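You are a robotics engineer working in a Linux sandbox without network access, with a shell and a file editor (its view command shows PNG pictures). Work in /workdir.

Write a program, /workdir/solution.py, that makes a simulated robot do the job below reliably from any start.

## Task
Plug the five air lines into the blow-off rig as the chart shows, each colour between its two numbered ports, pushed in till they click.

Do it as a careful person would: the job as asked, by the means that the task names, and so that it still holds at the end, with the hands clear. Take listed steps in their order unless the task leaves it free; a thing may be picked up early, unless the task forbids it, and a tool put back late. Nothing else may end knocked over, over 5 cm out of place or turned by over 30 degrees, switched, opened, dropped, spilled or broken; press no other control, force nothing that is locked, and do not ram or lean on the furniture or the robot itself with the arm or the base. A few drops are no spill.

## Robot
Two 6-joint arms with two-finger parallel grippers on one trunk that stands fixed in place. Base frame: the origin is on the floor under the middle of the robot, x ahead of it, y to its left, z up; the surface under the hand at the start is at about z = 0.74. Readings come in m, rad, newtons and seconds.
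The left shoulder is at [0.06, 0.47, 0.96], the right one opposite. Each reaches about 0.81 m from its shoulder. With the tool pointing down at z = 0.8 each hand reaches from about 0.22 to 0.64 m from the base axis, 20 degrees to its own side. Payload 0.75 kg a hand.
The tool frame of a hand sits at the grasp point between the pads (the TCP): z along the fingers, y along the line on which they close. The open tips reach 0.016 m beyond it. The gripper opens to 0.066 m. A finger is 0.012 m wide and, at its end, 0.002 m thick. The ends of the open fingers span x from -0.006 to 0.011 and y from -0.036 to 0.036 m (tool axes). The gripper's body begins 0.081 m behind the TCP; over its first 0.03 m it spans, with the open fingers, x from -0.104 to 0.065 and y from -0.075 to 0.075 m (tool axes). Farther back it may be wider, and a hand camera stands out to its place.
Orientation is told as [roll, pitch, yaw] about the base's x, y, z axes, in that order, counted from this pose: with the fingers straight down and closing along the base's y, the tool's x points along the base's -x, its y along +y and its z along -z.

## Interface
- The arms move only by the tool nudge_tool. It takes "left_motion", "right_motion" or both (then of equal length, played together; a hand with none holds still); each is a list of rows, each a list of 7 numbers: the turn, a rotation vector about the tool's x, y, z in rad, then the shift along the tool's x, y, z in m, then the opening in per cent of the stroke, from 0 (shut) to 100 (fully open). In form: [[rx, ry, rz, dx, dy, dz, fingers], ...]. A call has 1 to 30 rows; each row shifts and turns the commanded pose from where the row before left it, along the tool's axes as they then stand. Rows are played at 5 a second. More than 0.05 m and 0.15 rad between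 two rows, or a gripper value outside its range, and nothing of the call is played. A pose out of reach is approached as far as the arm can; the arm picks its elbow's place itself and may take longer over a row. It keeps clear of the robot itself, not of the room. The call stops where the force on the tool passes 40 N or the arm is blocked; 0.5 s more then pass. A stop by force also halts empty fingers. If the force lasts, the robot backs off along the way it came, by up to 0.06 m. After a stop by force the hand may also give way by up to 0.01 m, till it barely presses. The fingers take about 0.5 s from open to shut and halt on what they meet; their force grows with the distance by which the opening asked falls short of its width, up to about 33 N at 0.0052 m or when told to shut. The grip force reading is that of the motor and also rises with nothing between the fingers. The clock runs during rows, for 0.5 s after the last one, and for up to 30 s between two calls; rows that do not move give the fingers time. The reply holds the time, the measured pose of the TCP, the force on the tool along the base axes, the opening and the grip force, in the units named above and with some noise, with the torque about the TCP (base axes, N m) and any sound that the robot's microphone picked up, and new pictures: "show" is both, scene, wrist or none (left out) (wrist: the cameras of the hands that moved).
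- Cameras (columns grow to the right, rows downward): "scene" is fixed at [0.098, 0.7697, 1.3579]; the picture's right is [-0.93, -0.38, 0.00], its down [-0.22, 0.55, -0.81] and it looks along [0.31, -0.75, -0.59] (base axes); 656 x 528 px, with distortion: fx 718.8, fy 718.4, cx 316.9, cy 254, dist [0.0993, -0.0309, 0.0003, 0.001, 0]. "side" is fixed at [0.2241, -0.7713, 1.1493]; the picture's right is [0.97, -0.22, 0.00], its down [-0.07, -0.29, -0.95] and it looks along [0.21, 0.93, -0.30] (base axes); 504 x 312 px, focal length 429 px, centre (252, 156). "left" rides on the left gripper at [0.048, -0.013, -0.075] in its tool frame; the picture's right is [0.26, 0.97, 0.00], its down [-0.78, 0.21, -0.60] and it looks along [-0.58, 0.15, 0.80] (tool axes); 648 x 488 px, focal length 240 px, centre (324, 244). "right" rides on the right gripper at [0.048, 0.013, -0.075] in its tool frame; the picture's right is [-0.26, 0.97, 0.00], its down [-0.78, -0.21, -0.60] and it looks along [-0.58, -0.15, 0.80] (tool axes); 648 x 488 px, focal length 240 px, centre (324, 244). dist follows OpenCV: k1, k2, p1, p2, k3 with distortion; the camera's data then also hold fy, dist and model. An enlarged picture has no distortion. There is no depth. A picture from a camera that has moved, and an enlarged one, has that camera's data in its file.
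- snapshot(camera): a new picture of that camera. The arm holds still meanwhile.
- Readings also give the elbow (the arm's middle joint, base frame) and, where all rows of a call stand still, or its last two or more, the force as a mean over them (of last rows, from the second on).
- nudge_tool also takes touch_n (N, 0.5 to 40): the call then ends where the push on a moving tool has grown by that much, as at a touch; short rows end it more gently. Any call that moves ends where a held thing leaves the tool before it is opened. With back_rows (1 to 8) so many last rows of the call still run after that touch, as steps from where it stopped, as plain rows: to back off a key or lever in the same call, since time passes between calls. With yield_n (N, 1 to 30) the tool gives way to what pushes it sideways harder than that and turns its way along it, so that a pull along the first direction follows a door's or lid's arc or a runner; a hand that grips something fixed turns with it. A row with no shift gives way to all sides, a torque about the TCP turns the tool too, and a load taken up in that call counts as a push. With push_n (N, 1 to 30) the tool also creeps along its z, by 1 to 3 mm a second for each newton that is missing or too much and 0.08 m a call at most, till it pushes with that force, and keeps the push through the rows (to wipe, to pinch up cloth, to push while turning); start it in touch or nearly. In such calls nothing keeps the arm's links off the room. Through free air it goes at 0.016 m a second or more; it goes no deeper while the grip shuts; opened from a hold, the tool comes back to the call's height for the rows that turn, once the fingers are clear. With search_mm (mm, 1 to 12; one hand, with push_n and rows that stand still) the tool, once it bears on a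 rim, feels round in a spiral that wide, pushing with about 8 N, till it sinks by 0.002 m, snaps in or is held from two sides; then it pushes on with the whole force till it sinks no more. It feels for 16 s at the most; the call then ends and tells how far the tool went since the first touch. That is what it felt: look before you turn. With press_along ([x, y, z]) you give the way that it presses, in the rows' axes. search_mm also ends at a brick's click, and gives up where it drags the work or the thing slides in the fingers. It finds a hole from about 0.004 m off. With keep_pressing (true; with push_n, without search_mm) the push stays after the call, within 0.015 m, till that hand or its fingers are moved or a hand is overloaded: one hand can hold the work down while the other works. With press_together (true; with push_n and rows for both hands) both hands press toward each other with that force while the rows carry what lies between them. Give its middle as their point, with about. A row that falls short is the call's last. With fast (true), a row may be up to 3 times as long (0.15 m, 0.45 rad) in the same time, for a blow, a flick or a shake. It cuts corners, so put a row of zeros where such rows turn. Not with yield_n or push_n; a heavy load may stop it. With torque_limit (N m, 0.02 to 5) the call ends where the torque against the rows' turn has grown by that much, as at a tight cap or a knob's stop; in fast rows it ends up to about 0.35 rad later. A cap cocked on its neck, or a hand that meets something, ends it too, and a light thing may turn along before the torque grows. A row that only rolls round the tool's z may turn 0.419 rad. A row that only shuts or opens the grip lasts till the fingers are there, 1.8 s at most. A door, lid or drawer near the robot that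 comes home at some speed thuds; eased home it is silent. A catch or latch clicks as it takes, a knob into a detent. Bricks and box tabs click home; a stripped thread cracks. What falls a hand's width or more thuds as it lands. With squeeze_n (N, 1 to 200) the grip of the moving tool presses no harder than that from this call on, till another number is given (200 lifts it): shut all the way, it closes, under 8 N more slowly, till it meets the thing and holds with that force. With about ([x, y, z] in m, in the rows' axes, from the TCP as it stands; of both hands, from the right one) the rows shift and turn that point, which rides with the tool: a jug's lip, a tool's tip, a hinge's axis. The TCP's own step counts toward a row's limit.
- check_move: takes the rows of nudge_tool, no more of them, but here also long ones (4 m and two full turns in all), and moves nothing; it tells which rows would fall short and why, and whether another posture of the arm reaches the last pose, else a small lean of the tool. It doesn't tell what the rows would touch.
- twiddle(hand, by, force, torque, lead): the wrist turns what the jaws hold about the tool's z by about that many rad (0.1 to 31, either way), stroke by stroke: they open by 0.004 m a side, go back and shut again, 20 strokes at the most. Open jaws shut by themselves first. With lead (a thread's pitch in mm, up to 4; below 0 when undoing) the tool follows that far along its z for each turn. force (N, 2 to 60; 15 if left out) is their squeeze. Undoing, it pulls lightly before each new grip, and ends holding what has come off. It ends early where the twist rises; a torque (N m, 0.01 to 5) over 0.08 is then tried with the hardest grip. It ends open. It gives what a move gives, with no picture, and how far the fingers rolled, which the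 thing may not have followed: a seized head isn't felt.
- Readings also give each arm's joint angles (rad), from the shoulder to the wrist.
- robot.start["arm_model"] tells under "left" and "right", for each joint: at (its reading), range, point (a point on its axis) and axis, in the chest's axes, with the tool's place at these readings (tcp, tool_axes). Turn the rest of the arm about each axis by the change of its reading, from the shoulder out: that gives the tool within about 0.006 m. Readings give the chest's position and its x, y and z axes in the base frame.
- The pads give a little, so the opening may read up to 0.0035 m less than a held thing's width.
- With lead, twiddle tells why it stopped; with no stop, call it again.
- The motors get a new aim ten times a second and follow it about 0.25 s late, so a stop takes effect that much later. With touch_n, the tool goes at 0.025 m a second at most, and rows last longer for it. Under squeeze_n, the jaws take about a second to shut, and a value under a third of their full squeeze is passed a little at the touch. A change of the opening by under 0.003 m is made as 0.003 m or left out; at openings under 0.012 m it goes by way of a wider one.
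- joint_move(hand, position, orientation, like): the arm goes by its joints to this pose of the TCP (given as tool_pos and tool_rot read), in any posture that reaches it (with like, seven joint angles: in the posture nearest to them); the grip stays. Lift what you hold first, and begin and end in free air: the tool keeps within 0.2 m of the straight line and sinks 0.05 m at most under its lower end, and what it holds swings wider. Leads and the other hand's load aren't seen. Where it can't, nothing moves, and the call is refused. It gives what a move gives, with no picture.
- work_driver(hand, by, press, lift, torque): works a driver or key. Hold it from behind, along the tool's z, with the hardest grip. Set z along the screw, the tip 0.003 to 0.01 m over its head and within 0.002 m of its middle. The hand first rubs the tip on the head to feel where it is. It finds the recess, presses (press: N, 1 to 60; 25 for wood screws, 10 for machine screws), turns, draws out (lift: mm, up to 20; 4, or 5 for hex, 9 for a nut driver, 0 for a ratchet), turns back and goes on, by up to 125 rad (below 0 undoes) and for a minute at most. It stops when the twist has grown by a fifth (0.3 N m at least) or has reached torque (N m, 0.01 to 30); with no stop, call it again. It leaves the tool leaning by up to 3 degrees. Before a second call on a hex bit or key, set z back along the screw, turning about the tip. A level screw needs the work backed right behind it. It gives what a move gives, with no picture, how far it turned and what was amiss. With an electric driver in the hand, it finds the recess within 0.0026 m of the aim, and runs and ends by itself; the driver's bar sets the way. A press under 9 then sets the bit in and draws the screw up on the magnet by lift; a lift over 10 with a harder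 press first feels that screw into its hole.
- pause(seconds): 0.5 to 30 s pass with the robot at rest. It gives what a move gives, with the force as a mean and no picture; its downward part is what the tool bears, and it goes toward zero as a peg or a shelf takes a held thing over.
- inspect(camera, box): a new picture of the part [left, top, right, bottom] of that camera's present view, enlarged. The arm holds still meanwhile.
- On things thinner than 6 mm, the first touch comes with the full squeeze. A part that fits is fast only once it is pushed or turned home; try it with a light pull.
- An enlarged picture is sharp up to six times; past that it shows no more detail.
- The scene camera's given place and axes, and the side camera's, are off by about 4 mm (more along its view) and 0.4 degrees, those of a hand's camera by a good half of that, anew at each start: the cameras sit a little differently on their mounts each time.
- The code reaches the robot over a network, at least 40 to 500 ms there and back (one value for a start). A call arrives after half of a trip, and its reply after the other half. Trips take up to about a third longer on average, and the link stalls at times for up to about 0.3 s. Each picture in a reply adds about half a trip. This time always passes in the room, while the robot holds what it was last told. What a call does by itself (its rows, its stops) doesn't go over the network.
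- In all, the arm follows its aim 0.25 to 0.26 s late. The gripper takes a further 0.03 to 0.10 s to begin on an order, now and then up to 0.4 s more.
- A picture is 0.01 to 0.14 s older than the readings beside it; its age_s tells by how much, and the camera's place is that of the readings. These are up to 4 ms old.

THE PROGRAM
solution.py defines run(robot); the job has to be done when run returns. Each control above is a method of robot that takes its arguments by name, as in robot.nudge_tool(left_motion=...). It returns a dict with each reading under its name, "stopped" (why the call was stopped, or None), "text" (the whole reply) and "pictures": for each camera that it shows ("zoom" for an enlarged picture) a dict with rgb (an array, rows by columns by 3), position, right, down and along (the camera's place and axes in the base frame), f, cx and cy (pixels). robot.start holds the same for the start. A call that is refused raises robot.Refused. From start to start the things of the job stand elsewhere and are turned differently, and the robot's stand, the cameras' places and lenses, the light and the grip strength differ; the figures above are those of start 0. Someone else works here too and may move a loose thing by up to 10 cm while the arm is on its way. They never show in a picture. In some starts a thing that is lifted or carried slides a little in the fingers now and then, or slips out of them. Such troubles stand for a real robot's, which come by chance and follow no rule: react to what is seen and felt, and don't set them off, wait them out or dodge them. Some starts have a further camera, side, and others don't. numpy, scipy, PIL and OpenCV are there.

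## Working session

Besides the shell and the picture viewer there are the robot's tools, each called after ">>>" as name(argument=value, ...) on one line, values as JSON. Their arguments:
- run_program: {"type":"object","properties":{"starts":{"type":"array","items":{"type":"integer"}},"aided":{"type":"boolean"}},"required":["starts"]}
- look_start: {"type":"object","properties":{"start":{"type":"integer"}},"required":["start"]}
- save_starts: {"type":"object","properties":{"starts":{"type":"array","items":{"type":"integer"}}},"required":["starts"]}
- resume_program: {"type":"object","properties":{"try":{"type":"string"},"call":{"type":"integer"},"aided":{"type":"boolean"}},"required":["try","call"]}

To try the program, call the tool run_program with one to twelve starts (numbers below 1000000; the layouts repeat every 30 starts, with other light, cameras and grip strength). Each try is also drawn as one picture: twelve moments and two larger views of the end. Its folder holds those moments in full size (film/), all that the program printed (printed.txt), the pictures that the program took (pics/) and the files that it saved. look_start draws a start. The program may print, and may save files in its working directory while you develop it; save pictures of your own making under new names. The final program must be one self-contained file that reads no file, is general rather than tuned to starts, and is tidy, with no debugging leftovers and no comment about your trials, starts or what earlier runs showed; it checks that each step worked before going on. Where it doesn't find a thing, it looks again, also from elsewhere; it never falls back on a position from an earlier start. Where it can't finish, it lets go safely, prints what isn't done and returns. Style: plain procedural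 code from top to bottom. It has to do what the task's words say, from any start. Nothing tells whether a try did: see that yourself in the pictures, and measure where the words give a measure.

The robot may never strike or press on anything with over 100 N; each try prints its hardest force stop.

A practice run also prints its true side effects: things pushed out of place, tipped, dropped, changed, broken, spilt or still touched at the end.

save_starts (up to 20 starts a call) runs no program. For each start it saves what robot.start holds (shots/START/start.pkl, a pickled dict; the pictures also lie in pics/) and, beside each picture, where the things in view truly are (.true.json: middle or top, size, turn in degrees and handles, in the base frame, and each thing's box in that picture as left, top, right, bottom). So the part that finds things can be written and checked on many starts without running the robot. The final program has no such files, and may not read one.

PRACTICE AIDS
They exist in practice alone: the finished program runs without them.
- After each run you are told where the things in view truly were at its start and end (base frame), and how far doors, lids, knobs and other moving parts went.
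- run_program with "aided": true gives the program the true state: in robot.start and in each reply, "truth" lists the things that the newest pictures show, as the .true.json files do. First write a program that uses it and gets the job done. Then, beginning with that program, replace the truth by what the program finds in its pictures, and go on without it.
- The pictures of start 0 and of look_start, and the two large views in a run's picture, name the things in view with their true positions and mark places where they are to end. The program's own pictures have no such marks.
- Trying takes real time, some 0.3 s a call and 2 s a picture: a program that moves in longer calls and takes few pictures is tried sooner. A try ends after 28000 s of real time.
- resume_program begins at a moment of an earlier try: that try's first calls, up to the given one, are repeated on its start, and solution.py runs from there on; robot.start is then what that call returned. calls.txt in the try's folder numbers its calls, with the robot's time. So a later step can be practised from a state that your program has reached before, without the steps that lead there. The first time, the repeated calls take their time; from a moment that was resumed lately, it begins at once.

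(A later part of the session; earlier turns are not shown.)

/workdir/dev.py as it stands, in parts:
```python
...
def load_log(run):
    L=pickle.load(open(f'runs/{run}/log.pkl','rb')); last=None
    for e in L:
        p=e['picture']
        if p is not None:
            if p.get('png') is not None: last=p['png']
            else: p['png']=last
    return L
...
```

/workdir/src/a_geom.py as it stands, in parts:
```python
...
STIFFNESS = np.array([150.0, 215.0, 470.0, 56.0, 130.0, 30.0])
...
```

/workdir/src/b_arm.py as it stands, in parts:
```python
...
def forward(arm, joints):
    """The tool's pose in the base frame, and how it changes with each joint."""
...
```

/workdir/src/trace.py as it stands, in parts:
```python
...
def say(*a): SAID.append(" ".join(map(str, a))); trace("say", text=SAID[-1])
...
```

```bash
cd /workdir; cat > t31.py <<'E'
from dev import *
import re,sys
L=load_log(sys.argv[1])
arm=[e for e in L if e['tag'] in('held','rig')][0]['arm']
prev=None; n=0
def wr(text,hand):
    f=re.search(hand+r'_mean force: \[([^\]]*)\]',text) or re.search(hand+r'_wrist_force: \[([^\]]*)\]',text)
    m=re.search(hand+r'_moment: \[([^\]]*)\]',text)
    return np.r_[eval(f.group(1)),eval(m.group(1))]
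for i,e in enumerate(L):
    if e['tag']=='send':
        a=e['arm']; w=wr(a['text'],a['hand']); J=forward(arm,a['joints'])[1]
        tau=-J.T@w; cmd=STIFFNESS*(a['aim']-a['joints'])
        nxt=L[i+1]['text'] if L[i+1]['tag']=='say' else ''
        if prev is not None and nxt.startswith('   ') and not nxt.startswith('   out'):
            n+=1
            if int(sys.argv[2])<=n<int(sys.argv[3]): print(nxt[3:26].ljust(24),'dq',np.round((a['joints']-prev)*1e3,1),'cmd',np.round(cmd,1),'res',np.round(tau-cmd,2),'SNAP' if 'snap' in a['text'] else '')
        prev=a['joints']
E
python3 t31.py 020_start0 15 48 | sed 's/  */ /g'
```

```text
in [1.1, -0.2, 0.4] [-0 dq [ -4.1 7.8 -20. 2.3 12. -5.8] cmd [-0.5 1.5 -0.2 -0. -0.3 0.2] res [ 0.38 -2.9 -5.04 0.01 -2.81 -0.14] 
in [3.1, 0.0, -0.1] [-0 dq [-3.4 5.5 -9.6 3.5 4.7 -7.5] cmd [-0.6 1.9 -2.1 -0.1 -0.1 0.2] res [ 0.24 -3.66 -3.3 0.04 -3.12 -0.22] 
2.5 [4.0, -0.1, 0.1] [- dq [-1.3 1.3 -2.4 1.9 -0.9 -2.8] cmd [-1.4 1.7 -3.4 -0.4 -0.1 0.3] res [ 0.19 -2.92 -1.23 0.07 -3.03 -0.29] 
5.0 [5.2, -0.1, 0.1] [- dq [-1.5 3.9 -8.5 1.7 6.1 -0.5] cmd [-2.3 1. -1.5 -0.7 -1.1 0.3] res [ 0.04 -3.77 -5.4 0.23 -2.93 -0.17] 
7.5 [6.1, -0.1, -0.1] [ dq [-0.5 1.8 -2.1 -1.6 -1.2 0.3] cmd [-3.4 0.7 -2.6 -0.9 -1.1 0.2] res [ 0.02 -3.03 -4.04 -0.05 -2.99 -0.2 ] 
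10.0 [8.8, 0.3, 0.5] [- dq [-3.3 3.1 -6.8 -0.1 -1.1 3. ] cmd [-4. -0. -1.6 -1.1 -1.1 0.1] res [-0.1 -0.94 -2.38 -0.14 -1.43 -0.16] 
12.5 [8.9, 0.2, 0.5] [- dq [ 0.2 1.6 -3.7 -1.1 4.7 -5.7] cmd [-4.9 0.2 -2.4 -1.2 -1.9 0.2] res [-0.09 -3.66 -5.87 0. -3.09 -0.13] 
15.0 [9.2, 0.0, 0.5] [- dq [-1.7 0.5 -0.8 5.7 -0.3 -9.3] cmd [-5.6 0.6 -4.5 -1.7 -2. 0.5] res [-0.68 -2.32 -1.78 0.19 -2. -0.41] 
17.5 [9.6, -0.0, 0.5] [ dq [-0.1 1.3 -2.5 -0.9 1.3 2.4] cmd [-6.7 0.7 -5.5 -1.8 -2.4 0.4] res [-0.63 -3.16 -2.04 0.04 -2.54 -0.32] 
20.0 [11.4, 0.0, -0.2] dq [-1.3 5.9 -8.8 -2.1 2.2 3.9] cmd [-7.5 -0.1 -3.6 -1.9 -2.8 0.2] res [-0.52 -3.08 -6.18 -0.26 -3.23 -0.29] 
22.5 [11.7, 0.3, -0.5] dq [-0.3 2.2 -4.3 -1.1 4.9 2.7] cmd [0. 0. 0. 0. 0. 0.] res [ -8. -4.02 -10.8 -2.01 -6.64 -0.05] 
in [1.1, -0.3, -0.2] [- dq [ -3.8 6.5 -13.5 2.9 6.9 -7.8] cmd [-0.1 1.4 0.6 -0.2 -0.1 0.2] res [-0.24 -2.85 -5.84 0.17 -3. -0.17] 
in [3.4, -0.0, -0.4] [- dq [ -3.3 5.6 -10.3 1.6 4.6 -4.3] cmd [-0.2 1.6 -1. -0.2 0.2 0.2] res [-0. -3.2 -4.34 0.14 -3.42 -0.15] 
2.5 [5.1, 0.1, -0.7] [- dq [ -0.9 6.2 -12. -3.6 8.6 1.6] cmd [-1.1 0.6 2.5 -0.2 -1.1 0.1] res [ 0.14 -2.64 -8.62 -0.18 -2.57 -0.12] 
5.0 [5.4, 0.0, -0.7] [- dq [-0.6 0.8 -1.5 1.2 0.7 -3.3] cmd [-2.1 0.6 0.8 -0.4 -1.4 0.2] res [ 0.12 -2.26 -6.27 -0.02 -2.11 -0.13] 
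7.5 [6.0, -0.2, -0.7] [ dq [ 0.2 1.4 -2.1 -2.4 -0.8 2.4] cmd [-3.1 0.5 -0.5 -0.5 -1.4 0.1] res [ 0.55 -3.09 -6.2 -0.26 -2.63 -0.07] 
10.0 [9.0, -0.1, -0.8] dq [ -3.7 6.6 -11.7 0.7 2.8 -8.5] cmd [-3.7 -0.8 2.9 -0.8 -1.9 0.3] res [-0.05 -2.28 -9.35 -0.13 -1.87 -0.18] 
12.5 [9.9, -0.2, -0.4] dq [-0.3 1.4 -3.6 -1.8 1.4 -1.3] cmd [-4.8 -1. 2.4 -0.9 -2.2 0.3] res [ 0.16 -2.63 -9.71 -0.41 -1.97 -0.23] 
15.0 [10.3, -0.2, -0.5] dq [-0.5 0.5 -0.3 0.3 -1.6 -0.9] cmd [-5.9 -0.8 0.6 -1.1 -2.2 0.3] res [-0.18 -1.57 -5.83 -0.29 -1.15 -0.08] 
17.5 [10.6, -0.2, -0.8] dq [-0.7 0.6 0.2 1.5 -2.1 0.2] cmd [-6.9 -0.7 -1.4 -1.4 -2.1 0.2] res [-0.16 -2.2 -4.77 -0.46 -1.73 -0.12] 
20.0 [11.3, -0.1, -0.7] dq [-1.4 1. -1.7 1.5 -0.1 -6.4] cmd [-7.9 -0.8 -2.6 -1.7 -2.3 0.4] res [-0.44 -2.9 -5.41 -0.21 -2.41 -0.15] 
22.5 [12.9, -0.3, -0.7] dq [ 0.2 3.6 -6.2 -6.8 0.3 4. ] cmd [-9. -1.5 -1.8 -1.5 -2.5 0.2] res [ 0.29 -3.16 -7.12 -0.82 -2.93 -0.14] 
25.0 [15.6, -0.3, -0.3] dq [-3.5 4.4 -8.7 2.4 0.5 -8.6] cmd [-9.7 -2.4 0.4 -1.9 -2.7 0.4] res [-0.71 -1.44 -7.5 -0.53 -1.45 -0.16] SNAP
in [0.9, 0.0, 0.1] [0.0 dq [ -4.9 11.7 -23.4 5.4 12.9 -9.4] cmd [-0.6 1.8 -1.3 0.1 0.4 -0.1] res [ 0.41 -3.47 -3.96 -0.15 -3.47 0.1 ] 
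in [3.1, 0.0, 0.0] [0.0 dq [ -2.7 5.6 -11. 1.5 5.3 -3.8] cmd [-0.7 2.3 -3.4 0.2 0.6 -0.1] res [ 0.3 -4.15 -2.15 -0.3 -3.95 0.09] 
2.5 [4.4, 0.1, 0.1] [-0 dq [ -3.6 3.9 -9.3 8.6 7.9 -14.7] cmd [-1.2 1.6 -1.4 -0.5 -0.5 0.3] res [-0.26 -3.07 -2.9 0.09 -2.37 -0.29] 
5.0 [4.9, 0.2, 0.0] [-0 dq [-0.9 1.2 -2.1 0.9 0.8 -2.5] cmd [-2.1 1.5 -2.8 -0.8 -0.8 0.3] res [-0.23 -3.34 -2.63 0.24 -2.5 -0.28] 
7.5 [5.8, 0.3, 0.2] [-0 dq [-0.9 0.8 -1.5 -0.9 -1.4 0.3] cmd [-2.9 1.4 -4.6 -0.9 -0.7 0.3] res [-0.09 -4.25 -2.03 0.1 -3.17 -0.28] 
10.0 [8.6, 0.2, 0.9] [- dq [ -2. 5.5 -13.1 -2.6 6.2 3.3] cmd [-3.5 0.5 -1.1 -0.9 -1.6 0.2] res [-0.4 -3.33 -5.34 -0.12 -2.3 -0.12] 
12.5 [8.7, 0.1, 0.9] [- dq [-0.1 0.7 -1.5 0.1 0.7 -0.2] cmd [-4.5 1.2 -2.7 -1.1 -2. 0.2] res [-0.2 -3.09 -3.96 -0.18 -2.17 -0.23] 
15.0 [9.5, 0.0, 0.6] [- dq [-0.8 2.8 -4.5 0.4 1.6 -1.1] cmd [-5.4 1.3 -2.8 -1.3 -2.4 0.2] res [-0.32 -3.53 -5.34 -0. -2.66 -0.08] 
17.5 [10.6, 0.3, -0.1] dq [-1.2 1.9 -0.7 -0.4 -2.7 -3.1] cmd [-6.2 1.3 -4.1 -1.5 -2.3 0.2] res [-0.45 -2.01 -0.67 -0.3 -0.96 -0.25] 
20 [13.7, -0.0, -0.0] [ dq [ -2.4 6.6 -11.8 -1.4 1.5 -2.1] cmd [-6.8 -0.1 -1.2 -1.5 -2.5 0.2] res [-0.35 -3. -7.17 -0.27 -2.82 -0.11] 
```

```bash
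cd /workdir; cat > t32.py <<'E'
import sys,re,numpy as np
def blocks(p):
    rows=[]
    for l in open(p+'/say.txt').read().split('\n'):
        if l.startswith('   start'):
            if rows: yield rows
            rows=[]
        if l.startswith('   ') and not l.startswith('   out'):
            v=re.findall(r'\[([^\]]*)\]',l); rows.append(dict(tag=l.split()[0],off=np.array(eval(v[0])),ang=eval(v[1]),F=np.array(eval(v[2])),M=np.array(eval(v[3])),dq=eval(v[4]),snap='snap' in l,stop='stopped' in l))
    if rows: yield rows
for p in sys.argv[1:]:
    for rows in blocks('runs/'+p):
        if len(rows)<5: continue
        F0,M0=rows[2]['F'],rows[2]['M']
        print(p,'F0',F0.round(0),'M0',M0.round(2))
        for r in rows[3:]:
            print('   %5s d %5.1f y %4.1f z %4.1f dF %6.1f %5.1f %5.1f dM %5.2f %5.2f %5.2f'%(r['tag'],*r['off'],*(r['F']-F0),*(r['M']-M0)),'SNAP'*r['snap'],'STOP'*r['stop'])
E
python3 t32.py 020_start0 | cut -c1-90 | head -90
```

```text
020_start0 F0 [-15.  13.   2.] M0 [-0.19 -0.24 -0.03]
     2.5 d   4.1 y  0.1 z -0.1 dF   -1.4  -0.2  -0.8 dM -0.09  0.09 -0.01  
     5.0 d   5.0 y -0.1 z -0.1 dF   -3.7  -1.4  -0.8 dM  0.03  0.05 -0.13  
     7.5 d   7.1 y -0.1 z -0.2 dF   -5.1  -2.2  -1.8 dM  0.22  0.31 -0.09  
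    10.0 d   8.1 y -0.0 z -0.1 dF    1.1  -9.6  -2.6 dM  0.35  0.54 -0.13  
    12.5 d   8.6 y -0.2 z  0.1 dF   -3.1  -8.7  -3.1 dM  0.20  0.48 -0.07  
    15.0 d   9.0 y -0.1 z  0.2 dF   -1.2 -12.4  -2.6 dM  0.31  0.82 -0.11  
    17.5 d  10.1 y -0.2 z  0.1 dF  -15.2  -2.0  -2.9 dM -0.06  0.12 -0.12  
      20 d  10.7 y -0.1 z -0.0 dF   -0.6 -17.3  -0.8 dM  0.48  0.75  0.01  
    22.5 d  11.2 y -0.3 z -0.0 dF  -19.8  -3.7  -2.4 dM -0.01  0.06 -0.18  
      25 d  11.0 y -0.0 z -0.2 dF  -21.2  -4.3  -3.5 dM  0.19  0.22  0.14  STOP
020_start0 F0 [-15.  12.   2.] M0 [-0.18 -0.24 -0.01]
     2.5 d   4.0 y -0.1 z  0.1 dF    1.8  -3.5   1.0 dM  0.36  0.56  0.01  
     5.0 d   5.2 y -0.1 z  0.1 dF   -4.8  -0.2  -0.8 dM  0.01  0.03 -0.08  
     7.5 d   6.1 y -0.1 z -0.1 dF   -5.7  -1.9   0.3 dM  0.05  0.29 -0.04  
    10.0 d   8.8 y  0.3 z  0.5 dF   -0.5  -8.0   0.3 dM -0.08  0.30  0.01  
    12.5 d   8.9 y  0.2 z  0.5 dF  -11.2  -1.0  -0.4 dM  0.09  0.16 -0.10  
    15.0 d   9.2 y  0.0 z  0.5 dF   -9.2  -5.6   1.2 dM  0.06  0.16 -0.08  
    17.5 d   9.6 y -0.0 z  0.5 dF  -12.8  -4.7   1.5 dM  0.17  0.43 -0.09  
    20.0 d  11.4 y  0.0 z -0.2 dF  -20.3  -0.5   1.9 dM -0.20  0.23 -0.03  
    22.5 d  11.7 y  0.3 z -0.5 dF  -22.2   1.0   1.3 dM  0.05  0.13  0.05  STOP
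020_start0 F0 [-15.  12.   2.] M0 [-0.15 -0.23 -0.02]
     2.5 d   5.1 y  0.1 z -0.7 dF   -2.8   0.5  -0.0 dM -0.10  0.07  0.01  
     5.0 d   5.4 y  0.0 z -0.7 dF   -2.1  -2.1   0.4 dM  0.12  0.17 -0.01  
     7.5 d   6.0 y -0.2 z -0.7 dF   -5.3  -0.9  -0.4 dM -0.06  0.19 -0.01  
    10.0 d   9.0 y -0.1 z -0.8 dF   -4.4  -4.1  -1.7 dM  0.15  0.28 -0.09  
    12.5 d   9.9 y -0.2 z -0.4 dF   -7.5  -3.4  -2.1 dM -0.09  0.31 -0.11  
    15.0 d  10.3 y -0.2 z -0.5 dF   -3.4  -9.7  -1.0 dM  0.42  0.67 -0.18  
    17.5 d  10.6 y -0.2 z -0.8 dF   -6.6  -9.4  -1.1 dM  0.23  0.82 -0.17  
    20.0 d  11.3 y -0.1 z -0.7 dF  -13.2  -6.7  -1.4 dM  0.11  0.28 -0.23  
    22.5 d  12.9 y -0.3 z -0.7 dF  -14.5  -6.7  -1.8 dM  0.20  0.88 -0.16  
    25.0 d  15.6 y -0.3 z -0.3 dF  -11.9 -12.1  -2.3 dM  0.22  0.53 -0.29 SNAP 
020_start0 F0 [-16.  12.   2.] M0 [-0.14 -0.21  0.02]
     2.5 d   4.4 y  0.1 z  0.1 dF    3.4  -5.0   0.2 dM  0.36  0.62 -0.05  
     5.0 d   4.9 y  0.2 z  0.0 dF   -1.5  -2.9  -0.1 dM  0.07  0.07 -0.07  
     7.5 d   5.8 y  0.3 z  0.2 dF   -4.5  -2.0  -0.9 dM -0.02  0.15 -0.07  
    10.0 d   8.6 y  0.2 z  0.9 dF   -4.4  -4.0  -0.7 dM  0.13  0.48 -0.14  
    12.5 d   8.7 y  0.1 z  0.9 dF   -8.4  -2.6   1.2 dM -0.12  0.14  0.00  
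    15.0 d   9.5 y  0.0 z  0.6 dF  -13.8  -0.2   2.3 dM -0.04  0.00 -0.11  
    17.5 d  10.6 y  0.3 z -0.1 dF   -5.9  -8.8   2.3 dM -0.03  0.51 -0.10  
      20 d  13.7 y -0.0 z -0.0 dF  -14.2  -3.2   1.3 dM  0.22  0.48 -0.11  
    22.5 d  15.5 y  0.0 z -0.2 dF   -2.4 -13.9   0.9 dM  0.42  0.58 -0.17  
      25 d  15.7 y -0.0 z -0.5 dF  -18.1  -3.7   1.7 dM -0.10  0.23 -0.15  
    27.5 d  15.8 y -0.1 z -0.7 dF   -6.8 -15.7   0.9 dM  0.37  0.62 -0.15  
      30 d  15.9 y -0.2 z -0.7 dF  -16.5  -9.7  -0.6 dM -0.14  0.50 -0.07  
020_start0 F0 [-15.  12.   2.] M0 [-0.17 -0.17 -0.01]
     2.5 d   4.0 y -0.1 z -0.4 dF   -2.5  -0.4  -1.3 dM -0.05  0.03  0.00  
     5.0 d   5.0 y  0.1 z -0.3 dF   -4.3   0.1  -1.6 dM -0.10  0.10 -0.03  
     7.5 d   5.3 y -0.0 z -0.3 dF   -3.2  -3.6  -1.7 dM  0.28  0.30 -0.06  
    10.0 d   6.3 y  0.1 z  0.1 dF   -6.9  -3.0  -3.0 dM -0.01  0.17 -0.04  
    12.5 d   8.6 y  0.2 z  0.9 dF   -3.9  -6.6  -2.7 dM  0.40  0.47 -0.14  
    15.0 d   8.9 y  0.1 z  0.9 dF  -10.8  -3.2  -1.2 dM -0.16  0.21 -0.01  
    17.5 d   9.4 y  0.2 z  0.8 dF  -19.2   2.0   1.1 dM -0.10  0.02 -0.05  
    20.0 d   9.8 y  0.3 z  0.8 dF  -10.4  -8.7   3.0 dM  0.48  0.71 -0.04  
    22.5 d  10.1 y  0.5 z  0.4 dF  -19.6  -2.4   3.4 dM -0.01 -0.01  0.13  STOP
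020_start0 F0 [-16.  13.   3.] M0 [-0.23 -0.32  0.03]
     2.5 d   4.6 y  0.1 z -0.9 dF    1.9  -3.7  -1.0 dM  0.40  0.69 -0.03  
     5.0 d   5.8 y -0.1 z -0.6 dF   -3.8  -0.8  -1.0 dM  0.02  0.09 -0.10  
     7.5 d   8.8 y  0.4 z  0.0 dF    5.5 -10.3  -1.7 dM  0.33  0.64 -0.09  
    10.0 d   9.5 y  0.6 z  0.2 dF   -4.0  -3.8  -1.0 dM -0.02  0.30 -0.08  
    12.5 d  10.8 y  0.3 z -0.0 dF   -8.8  -1.4   0.9 dM  0.00  0.19 -0.08  
    15.0 d  11.6 y  0.2 z -0.2 dF   -4.6  -7.7   2.7 dM  0.58  0.74  0.02  
    17.5 d  14.1 y  0.5 z  0.2 dF   -7.5  -6.6   1.1 dM  0.48  0.68 -0.12  
    20.0 d  15.9 y  0.4 z -0.2 dF  -11.9  -3.7   0.5 dM -0.06  0.12 -0.13 SNAP 
```

```bash
cd /workdir; cat > t33.py <<'E'
from t32 import blocks
import sys,numpy as np
E
sed -i 's/^for p in sys.argv\[1:\]:/for p in (sys.argv[1:] if __name__=="__main__" else []):/' t32.py
cat >> t33.py <<'E'
for p in sys.argv[1:]:
    out=[]
    for rows in blocks('runs/'+p):
        if len(rows)<4: continue
        F0=rows[2]['F']; r=rows[-1]
        out.append('%s%s F0(%d,%d) d%s'%('+' if r['snap'] else '-',r['tag'],F0[0],F0[1],'/'.join('%.1f'%x['off'][0] for x in rows[-3:])))
    print(p); print(' | '.join(out))
E
python3 t33.py 012_start0 012_start10 012_start14 012_start15 014_start15 014_start0 014_start6 014_start18
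```

```text
Traceback (most recent call last):
  File "/workdir/t33.py", line 5, in <module>
    for rows in blocks('runs/'+p):
                ~~~~~~^^^^^^^^^^^
  File "/workdir/t32.py", line 9, in blocks
    v=re.findall(r'\[([^\]]*)\]',l); rows.append(dict(tag=l.split()[0],off=np.array(eval(v[0])),ang=eval(v[1]),F=np.array(eval(v[2])),M=np.array(eval(v[3])),dq=eval(v[4]),snap='snap' in l,stop='stopped' in l))
                                                                                                                                                                ~~~~^^^^^^
  File "<string>", line 0
SyntaxError: invalid syntax
```

```bash
cd /workdir; sed -i 's/,dq=eval(v\[4\])//' t32.py; python3 t33.py 012_start0 012_start10 012_start14 012_start15 014_start15 014_start0 014_start6 014_start18
```

```text
012_start0
+7 F0(-15,-8) d9.6/12.9/14.3 | +9 F0(-15,8) d10.3/12.3/13.6 | +7 F0(-15,11) d9.8/10.3/13.0 | +7 F0(-15,5) d9.4/10.3/13.4 | +8 F0(-15,4) d9.7/10.1/13.3 | +9 F0(-17,12) d11.8/12.4/14.4 | +6 F0(-19,-15) d8.0/12.0/14.7 | +9 F0(-14,9) d10.7/11.3/14.9 | -6 F0(-20,-20) d9.2/9.7/9.9 | -5 F0(-23,25) d7.3/8.4/9.2
012_start10
+7 F0(-16,11) d9.5/10.0/14.1 | +8 F0(-16,-3) d9.8/11.5/14.1 | +7 F0(-14,9) d9.6/10.1/14.0 | +6 F0(-17,-12) d9.1/10.4/14.1 | +8 F0(-14,-8) d9.9/11.8/14.1 | +6 F0(-21,-14) d9.1/10.1/13.9 | +8 F0(-15,11) d9.9/11.9/13.5 | +6 F0(-18,-19) d9.7/10.5/13.8 | -9 F0(-21,21) d9.5/10.3/10.3
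012_start14

012_start15
+6 F0(-17,4) d9.4/12.5/14.1 | +7 F0(-16,2) d9.8/11.5/13.6 | +7 F0(-14,7) d9.4/10.5/14.3 | +6 F0(-16,15) d8.9/10.2/13.3 | +6 F0(-18,14) d9.1/9.6/14.0 | +7 F0(-18,4) d9.7/10.1/13.4
014_start15
+22.0 F0(-16,3) d8.5/8.8/12.9 | +22.0 F0(-13,9) d9.4/9.9/14.2 | +22.0 F0(-14,11) d9.2/10.3/13.8 | +22.0 F0(-11,0) d10.6/11.1/14.7 | +24.5 F0(-15,6) d8.7/13.0/14.6 | +22.0 F0(-12,6) d10.1/10.5/13.6 | +27.0 F0(-13,15) d12.0/14.3/15.9 | -22.0 F0(-17,16) d4.5/5.3/9.1 | -22.0 F0(-17,16) d6.8/7.5/10.4 | -22.0 F0(-14,11) d8.6/9.0/11.5 | -22.0 F0(-15,11) d8.3/8.6/10.4 | +29.5 F0(-12,-10) d11.5/13.7/15.2 | -24.5 F0(-18,21) d3.7/8.2/9.1 | -24.5 F0(-17,21) d5.1/9.0/9.5 | +22.0 F0(-13,13) d9.1/10.2/15.4 | -24.5 F0(-17,20) d4.8/8.9/9.7 | +22.0 F0(-16,19) d4.2/7.4/13.6
014_start0
-27.0 F0(-15,12) d10.3/10.7/10.8 | -22.0 F0(-16,13) d8.0/8.9/9.7 | -24.5 F0(-13,5) d9.2/9.7/10.5 | -24.5 F0(-13,5) d9.3/10.2/10.6 | -27.0 F0(-13,-7) d10.5/10.8/11.0 | +27.0 F0(-13,-8) d10.6/12.9/15.3 | +27.0 F0(-14,4) d10.9/13.3/14.8 | -24.5 F0(-13,7) d9.0/10.6/10.5 | -24.5 F0(-14,7) d9.7/11.4/11.9 | +24.5 F0(-14,10) d10.3/12.7/15.3 | -24.5 F0(-14,11) d9.4/9.9/9.9 | -24.5 F0(-14,11) d8.9/10.7/10.8 | -24.5 F0(-13,7) d8.9/10.0/10.2 | -27.0 F0(-13,7) d10.6/11.1/11.1 | -22.0 F0(-15,12) d8.3/9.2/9.7 | -22.0 F0(-14,11) d6.5/8.9/9.2 | +27.0 F0(-13,5) d9.9/10.4/15.4 | -24.5 F0(-13,7) d8.3/9.0/9.0 | -27.0 F0(-14,8) d10.2/10.6/10.6 | -27.0 F0(-14,9) d10.3/10.8/10.8 | -24.5 F0(-14,9) d8.3/10.1/10.4 | +24.5 F0(-15,16) d9.2/12.3/14.8 | -22.0 F0(-15,-12) d7.9/8.7/10.4 | +22.0 F0(-15,-12) d7.8/9.0/14.7 | -22.0 F0(-17,-16) d4.0/5.7/9.0 | -22.0 F0(-17,-15) d5.6/7.7/9.4 | +24.5 F0(-14,11) d10.2/11.3/15.3 | -29.5 F0(-13,9) d10.9/11.5/11.7 | +29.5 F0(-13,9) d11.8/13.7/15.5 | -22.0 F0(-14,12) d8.0/8.7/9.1 | -22.0 F0(-14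,12) d7.7/8.8/9.9
014_start6
+22.0 F0(-13,7) d9.6/10.2/15.0 | -22.0 F0(-16,14) d4.3/8.1/10.2 | -22.0 F0(-16,14) d7.1/8.8/10.6 | -27.0 F0(-12,10) d11.2/11.4/11.6 | -24.5 F0(-11,9) d9.4/10.6/10.5 | +22.0 F0(-14,12) d8.9/9.4/14.9 | -22.0 F0(-12,11) d8.5/9.1/10.8 | -24.5 F0(-12,10) d10.2/11.2/11.3 | -22.0 F0(-14,-11) d8.8/9.0/9.7 | -22.0 F0(-15,-11) d8.8/9.6/11.0 | +24.5 F0(-15,-10) d9.3/12.7/14.6 | -22.0 F0(-17,-14) d5.6/8.1/9.1 | -22.0 F0(-17,-13) d5.3/8.3/9.8 | -22.0 F0(-14,-5) d7.5/8.5/8.9 | -24.5 F0(-13,-4) d9.0/9.9/10.3 | +22.0 F0(-19,-16) d6.5/7.0/12.8 | -27.0 F0(-13,-4) d10.0/10.9/10.8 | -24.5 F0(-14,-5) d9.3/10.8/10.8 | -22.0 F0(-17,-14) d5.3/7.9/9.0 | -22.0 F0(-16,-13) d7.8/8.4/10.7 | -22.0 F0(-15,13) d7.9/8.5/9.8 | -22.0 F0(-17,15) d7.7/8.7/11.0 | -24.5 F0(-12,11) d10.4/11.5/11.7 | -24.5 F0(-12,11) d9.2/10.3/10.7 | -24.5 F0(-14,11) d9.0/10.8/11.2 | -22.0 F0(-14,11) d7.2/8.0/9.5 | -24.5 F0(-14,-5) d9.0/9.8/10.3 | -22.0 F0(-13,-5) d8.1/9.0/9.0 | -24.5 F0(-14,12) d9.2/10.4/10.8 | +22.0 F0(-14,17) d8.1/9.3/14.1 | -22.0 F0(-14,10) d8.2/8.6/10.0 | +24.5 F0(-16,11) d9.4/12.4/14.7 | -22.0 F0(-15,-5) d8.5/8.8/10.0 | +29.5 F0(-14,-4) d12.3/13.6/15.2 | -22.0 F0(-17,-14) d6.0/7.8/9.1 | -22.0 F0(-16,-13) d6.0/8.7/9.8 | -22.0 F0(-15,-13) d6.2/8.3/8.8 | -22.0 F0(-15,-12) d7.8/8.8/10.4
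014_start18
-10.0 F0(-16,16) d0.6/1.0/1.1 | -29.5 F0(-11,10) d11.4/14.2/20.2 | -32.0 F0(-14,-3) d13.8/16.2/19.8 | -27.0 F0(-16,-3) d11.2/12.4/12.3 | -29.5 F0(-12,9) d15.3/17.9/20.6 | -27.0 F0(-13,9) d11.8/14.5/14.2 | -27.0 F0(-13,14) d12.7/16.6/19.6 | +24.5 F0(-14,-15) d10.3/13.6/15.6 | -22.0 F0(-12,-17) d8.6/9.4/11.3 | -24.5 F0(-13,-19) d8.6/10.5/12.6 | +22.0 F0(-13,-8) d8.8/9.7/14.5 | +24.5 F0(-13,-13) d9.6/13.3/15.6 | -32.0 F0(-13,-10) d16.3/17.6/19.4 | +22.0 F0(-13,14) d8.5/8.8/15.7 | -22.0 F0(-14,14) d9.5/10.0/11.5 | -27.0 F0(-16,15) d13.9/15.2/18.0 | +22.0 F0(-13,-10) d10.3/11.2/16.5 | -22.0 F0(-14,15) d9.8/10.3/12.2 | +22.0 F0(-14,14) d8.9/9.8/15.2 | -32.0 F0(-13,-2) d11.5/15.2/18.4 | -22.0 F0(-15,-3) d8.9/9.4/9.4 | +22.0 F0(-13,-16) d8.3/9.8/15.4 | -29.5 F0(-12,9) d12.9/16.5/18.6 | -27.0 F0(-14,9) d12.2/12.3/11.9 | -29.5 F0(-12,11) d12.2/16.3/23.0
```

```bash
cd /workdir; ls runs/012_start0 | head -20; ls *.py | head -0; grep -n "def push_home" -A32 runs/012_start0/solution.py 2>/dev/null; grep -n "def nudge" -A10 runs/012_start0/solution.py 2>/dev/null; grep -n "start" -A12 runs/012_start10/say.txt | sed -n 1,42p | cut -c1-150
```

```text
calls.txt
film
film.png
log.pkl
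pics
printed.txt
say.txt
solution.py
778:def push_home(robot, arm, held, port):
779-    """Push the plug straight in, a little harder each time. Tells whether it clicked."""
780-    def show(tag):
781-        r, h = arm["reply"], arm["hand"]
782-        say("  ", tag, mm(tip_offset(arm, held, port)), deg((true_tool(arm) @ held)[1:3, 0]), r.get(h + "_mean force"), r[h + "_moment"], mm(arm["aim"] - arm["joints"]), (r["stopped"] or "")[:70], [l for l in r["text"].split("\n") if l.startswith("heard")])
783-    show("start")
784-    for depth in (0.001, 0.004):
785-        miss = X * depth - tip_offset(arm, held, port)
786-        slide(robot, arm, miss * [1, 0.7, 0.7], loaded=True, rest=2)
787-        show("in")
788-    for step in range(14):
789-        aside = tip_offset(arm, held, port) * [0, 1, 1]
790-        moving = nudge(robot, arm, 0.0007 * X - 0.7 * aside, 2.5 * X - 800 * aside)
791-        show(step)
792-        if "snap" in arm["reply"]["text"]:
793-            return True
794-        if not moving:
795-            break
796-    return False
797-
798-def survey(robot, arms, last, rig):
799-    found = {}
800-    for arm in sorted(arms, key=lambda a: a is not last):
801-        for distance in ((0.04, 0.3) if arm is last else (None,)):
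802-            if distance: fly(robot, arm, lookout(arm, distance))
803-            reply = robot.snapshot(camera=arm["hand"]); picture = reply["pictures"][arm["hand"]]
804-            camera, ok = locate_camera(arm, picture)
805-            trace("survey", arm, picture, camera=camera, truth=reply["truth"], ok=ok, rig=rig)
806-            for t in reply["truth"]:
807-                if t["name"].endswith("plug"): found[tuple(np.round(t["centre"], 2))] = t
808-    plugs = []
809-    for t in found.values():
810-        plug = inverse(rig) @ pose(t["centre"], euler("z", t["yaw"] - 90)) @ pose(-0.0015 * X)
770:def nudge(robot, arm, shift, force):
771-    """Change the aim by what the soft joints need for a shift and a force along the rig's axes."""
772-    turn, rates = arm["base"][:3, :3].T, forward(arm, arm["joints"])[1]
773-    change = np.linalg.solve(rates, np.r_[turn @ shift, 0, 0, 0]) + rates[:3].T @ turn @ force / STIFFNESS
774-    way = line_between(forward(arm, arm["aim"])[0], forward(arm, arm["aim"] + change)[0], 0.04)
775-    return send(robot, arm, way, rest=2, loaded=True)
776-
777-
778-def push_home(robot, arm, held, port):
779-    """Push the plug straight in, a little harder each time. Tells whether it clicked."""
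780-    def show(tag):
11:   start [-4.1, 0.3, -0.1] [-0.2, 0.4] None [-0.12, -0.23, -0.09] [-4.7, 4.2, -2.0, 1.6, 4.1, -8.2]  []
12-   in [1.5, 0.2, 0.0] [-0.2, 0.5] [-13.62, 10.69, 2.43] [-0.19, -0.28, -0.09] [-4.2, 3.0, 0.3, 1.2, 3.0, -7.2]  []
13-   in [3.1, -0.2, 0.2] [-0.2, 0.1] [-16.66, 11.62, 3.79] [-0.13, -0.3, -0.08] [-5.0, 1.9, 5.1, -3.3, -6.4, -4.4]  []
14-   0 [4.0, -0.0, -0.2] [-0.3, 0.1] [-15.37, 8.23, 4.83] [0.0, 0.2, 0.04] [-10.6, 1.0, 2.6, -9.2, -6.2, -1.2]  []
15-   1 [4.8, -0.4, -0.1] [-0.3, 0.1] [-20.44, 10.09, 3.18] [-0.11, -0.21, -0.13] [-17.2, -2.4, 3.7, -13.2, -10.5, -1.1]  []
16-   2 [6.9, -0.0, 0.4] [-0.5, 0.4] [-13.81, 2.62, 1.47] [0.23, 0.28, -0.08] [-22.0, -3.7, 1.8, -18.2, -6.6, 2.7]  []
17-   3 [8.4, -0.4, 0.2] [-0.5, 0.4] [-21.61, 7.64, 1.76] [-0.36, -0.05, -0.09] [-27.3, -5.9, 3.4, -23.6, -8.2, 3.1]  []
18-   4 [8.9, -0.5, 0.2] [-0.5, 0.5] [-25.04, 7.81, 1.68] [-0.23, -0.21, -0.14] [-35.5, -6.2, 0.6, -26.2, -8.2, 0.2]  []
19-   5 [9.5, -0.0, 0.3] [-0.5, 0.5] [-14.94, -3.53, 2.11] [0.01, 0.47, 0.02] [-42.5, -6.1, -1.9, -31.5, -9.7, 1.5]  []
20-   6 [10.0, -0.1, 0.2] [-0.6, 0.5] [-26.86, 3.27, 1.23] [-0.13, 0.02, -0.18] [-48.4, -6.1, -4.6, -36.2, -11.1, 3.4]  []
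21-   7 [14.1, -0.2, 0.7] [-0.8, 1.0] [-24.86, 0.51, -0.27] [-0.41, 0.1, -0.19] [-50.6, -10.4, 0.0, -40.5, -6.8, 8.4]  ['heard: snap']
22- held 0.53 [0.2, -0.1, -0.3] [0.4, 0.1, 1.3] [(37, np.float64(0.39), [-0.1, 0.5, 0.1])] tip [13.7, -0.5, 0.7] [-2.1, 0.7]
23-RESULT 2 left True
--
33:   start [-2.0, -0.5, 0.6] [0.6, -0.0] None [0.03, -0.37, 0.09] [-3.6, 1.5, -0.6, 0.6, 2.7, 5.8]  []
34-   in [1.5, -0.4, 0.8] [0.4, -0.0] [-14.24, -2.37, 2.69] [0.0, -0.38, 0.03] [-3.1, 1.9, 1.3, 1.1, 0.3, 4.1]  []
35-   in [2.7, 0.0, 0.1] [0.4, -0.1] [-16.3, -3.09, 3.29] [0.04, -0.37, 0.03] [-3.8, 3.8, -2.3, 0.1, 0.1, 4.0]  []
36-   0 [3.7, -0.2, 0.0] [0.2, -0.4] [-16.51, -2.22, 4.36] [0.13, 0.13, -0.05] [-4.6, 0.2, 0.6, -5.5, -10.7, 4.7]  []
37-   1 [4.5, 0.0, 0.2] [0.3, -0.3] [-16.61, -1.89, 5.66] [-0.05, 0.44, -0.06] [-6.5, -1.1, -2.7, -3.9, -12.2, 4.0]  []
38-   2 [7.0, -0.0, 0.2] [0.5, -0.1] [-16.94, -1.38, 1.78] [0.02, 0.27, -0.03] [-7.0, -5.0, -1.3, -6.0, -12.5, 9.3]  []
39-   3 [7.7, -0.1, 0.1] [0.4, -0.1] [-17.14, -0.85, 1.76] [-0.09, 0.27, 0.09] [-6.5, -6.2, -4.0, -16.0, -14.7, 16.0]  []
40-   4 [8.5, -0.2, -0.0] [0.3, -0.1] [-24.18, -2.75, 2.14] [0.13, 0.02, -0.06] [-7.5, -8.0, -6.4, -18.0, -17.5, 15.5]  []
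41-   5 [9.4, -0.1, 0.1] [0.1, -0.1] [-27.85, -3.08, 2.45] [0.22, -0.03, -0.07] [-10.6, -10.8, -6.7, -12.2, -23.4, 6.3]  []
42-   6 [9.8, 0.0, 0.1] [0.1, -0.1] [-31.02, -2.39, 2.12] [0.11, -0.26, 0.04] [-12.6, -11.6, -10.3, -13.2, -26.2, 5.9]  []
43-   7 [11.5, -0.2, 0.3] [0.1, 0.2] [-24.16, -0.67, 1.86] [0.0, 0.64, -0.08] [-13.1, -12.8, -14.0, -15.9, -22.7, 7.9]  []
44-   8 [14.1, -0.0, 0.8] [0.1, 0.4] [-30.12, -2.57, -2.22] [0.15, -0.27, 0.05] [-14.2, -15.7, -11.3, -14.3, -25.6, 6.5]  ['heard: snap']
45- held 0.47 [-0.2, 0.1, -0.2] [-0.3, -2.3, -0.1] [(13, np.float64(0.51), [-0.4, 0.0, 0.3])] tip [14.2, 0.1, 2.1] [0.3, 2.7]
--
61:   start [-2.3, -0.3, 1.3] [0.2, -0.0] None [-0.14, -0.25, -0.09] [-5.3, 9.6, 0.5, -6.2, -2.8, -1.7]  []
62-   in [0.3, 0.5, 0.2] [0.2, -0.0] [-12.19, 8.11, 2.42] [-0.05, -0.14, -0.1] [-5.3, 11.9, -5.0, -5.4, 0.2, -2.8]  []
63-   in [2.5, -0.0, 0.4] [0.3, -0.2] [-14.22, 9.64, 2.64] [-0.17, -0.24, -0.04] [-7.1, 14.0, -6.5, -7.8, -4.4, -3.7]  []
64-   0 [3.5, -0.1, 0.6] [-0.0, -0.3] [-16.55, 9.15, 3.14] [-0.14, -0.27, -0.09] [-10.3, 13.9, -6.9, -18.0, -7.2, 7.9]  []
65-   1 [4.7, -0.1, 0.2] [0.1, -0.3] [-18.44, 8.1, 3.96] [-0.26, -0.21, -0.05] [-15.6, 12.3, -5.8, -21.7, -11.0, 6.1]  []
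66-   2 [7.0, -0.0, 0.2] [-0.1, 0.1] [-9.6, 0.16, 2.15] [0.21, 0.29, -0.01] [-18.5, 11.5, -10.3, -24.0, -1.8, 7.8]  []
67-   3 [8.1, -0.2, 0.3] [-0.4, -0.1] [-20.18, 5.77, 1.02] [-0.17, -0.21, -0.2] [-22.0, 9.2, -8.1, -33.6, -7.7, 19.7]  []
68-   4 [8.8, 0.0, 0.2] [-0.0, 0.0] [-22.82, 6.23, 2.83] [-0.29, -0.11, -0.18] [-28.8, 8.6, -10.7, -33.4, -9.1, 9.6]  []
69-   5 [9.6, -0.2, -0.0] [0.1, 0.0] [-21.3, 2.4, 3.66] [0.15, 0.37, 0.01] [-33.8, 6.5, -11.4, -37.5, -11.6, 7.9]  []
70-   6 [10.1, -0.2, -0.1] [0.1, 0.0] [-26.98, 3.92, 3.22] [-0.25, 0.12, -0.07] [-40.2, 4.5, -13.1, -40.3, -14.5, 6.1]  []
71-   7 [14.0, 0.4, 0.2] [-0.2, 0.4] [-23.17, 0.35, -0.1] [-0.05, 0.26, -0.11] [-40.4, 0.3, -11.6, -46.6, -8.2, 16.8]  ['heard: snap']
72- held 0.62 [-0.1, -0.1, 0.3] [0.1, -0.1, 0.9] [(16, np.float64(0.17), [0.0, 0.2, 0.3])] tip [14.2, -0.1, 0.1] [-1.1, 0.5]
73-RESULT 1 left True
--
```

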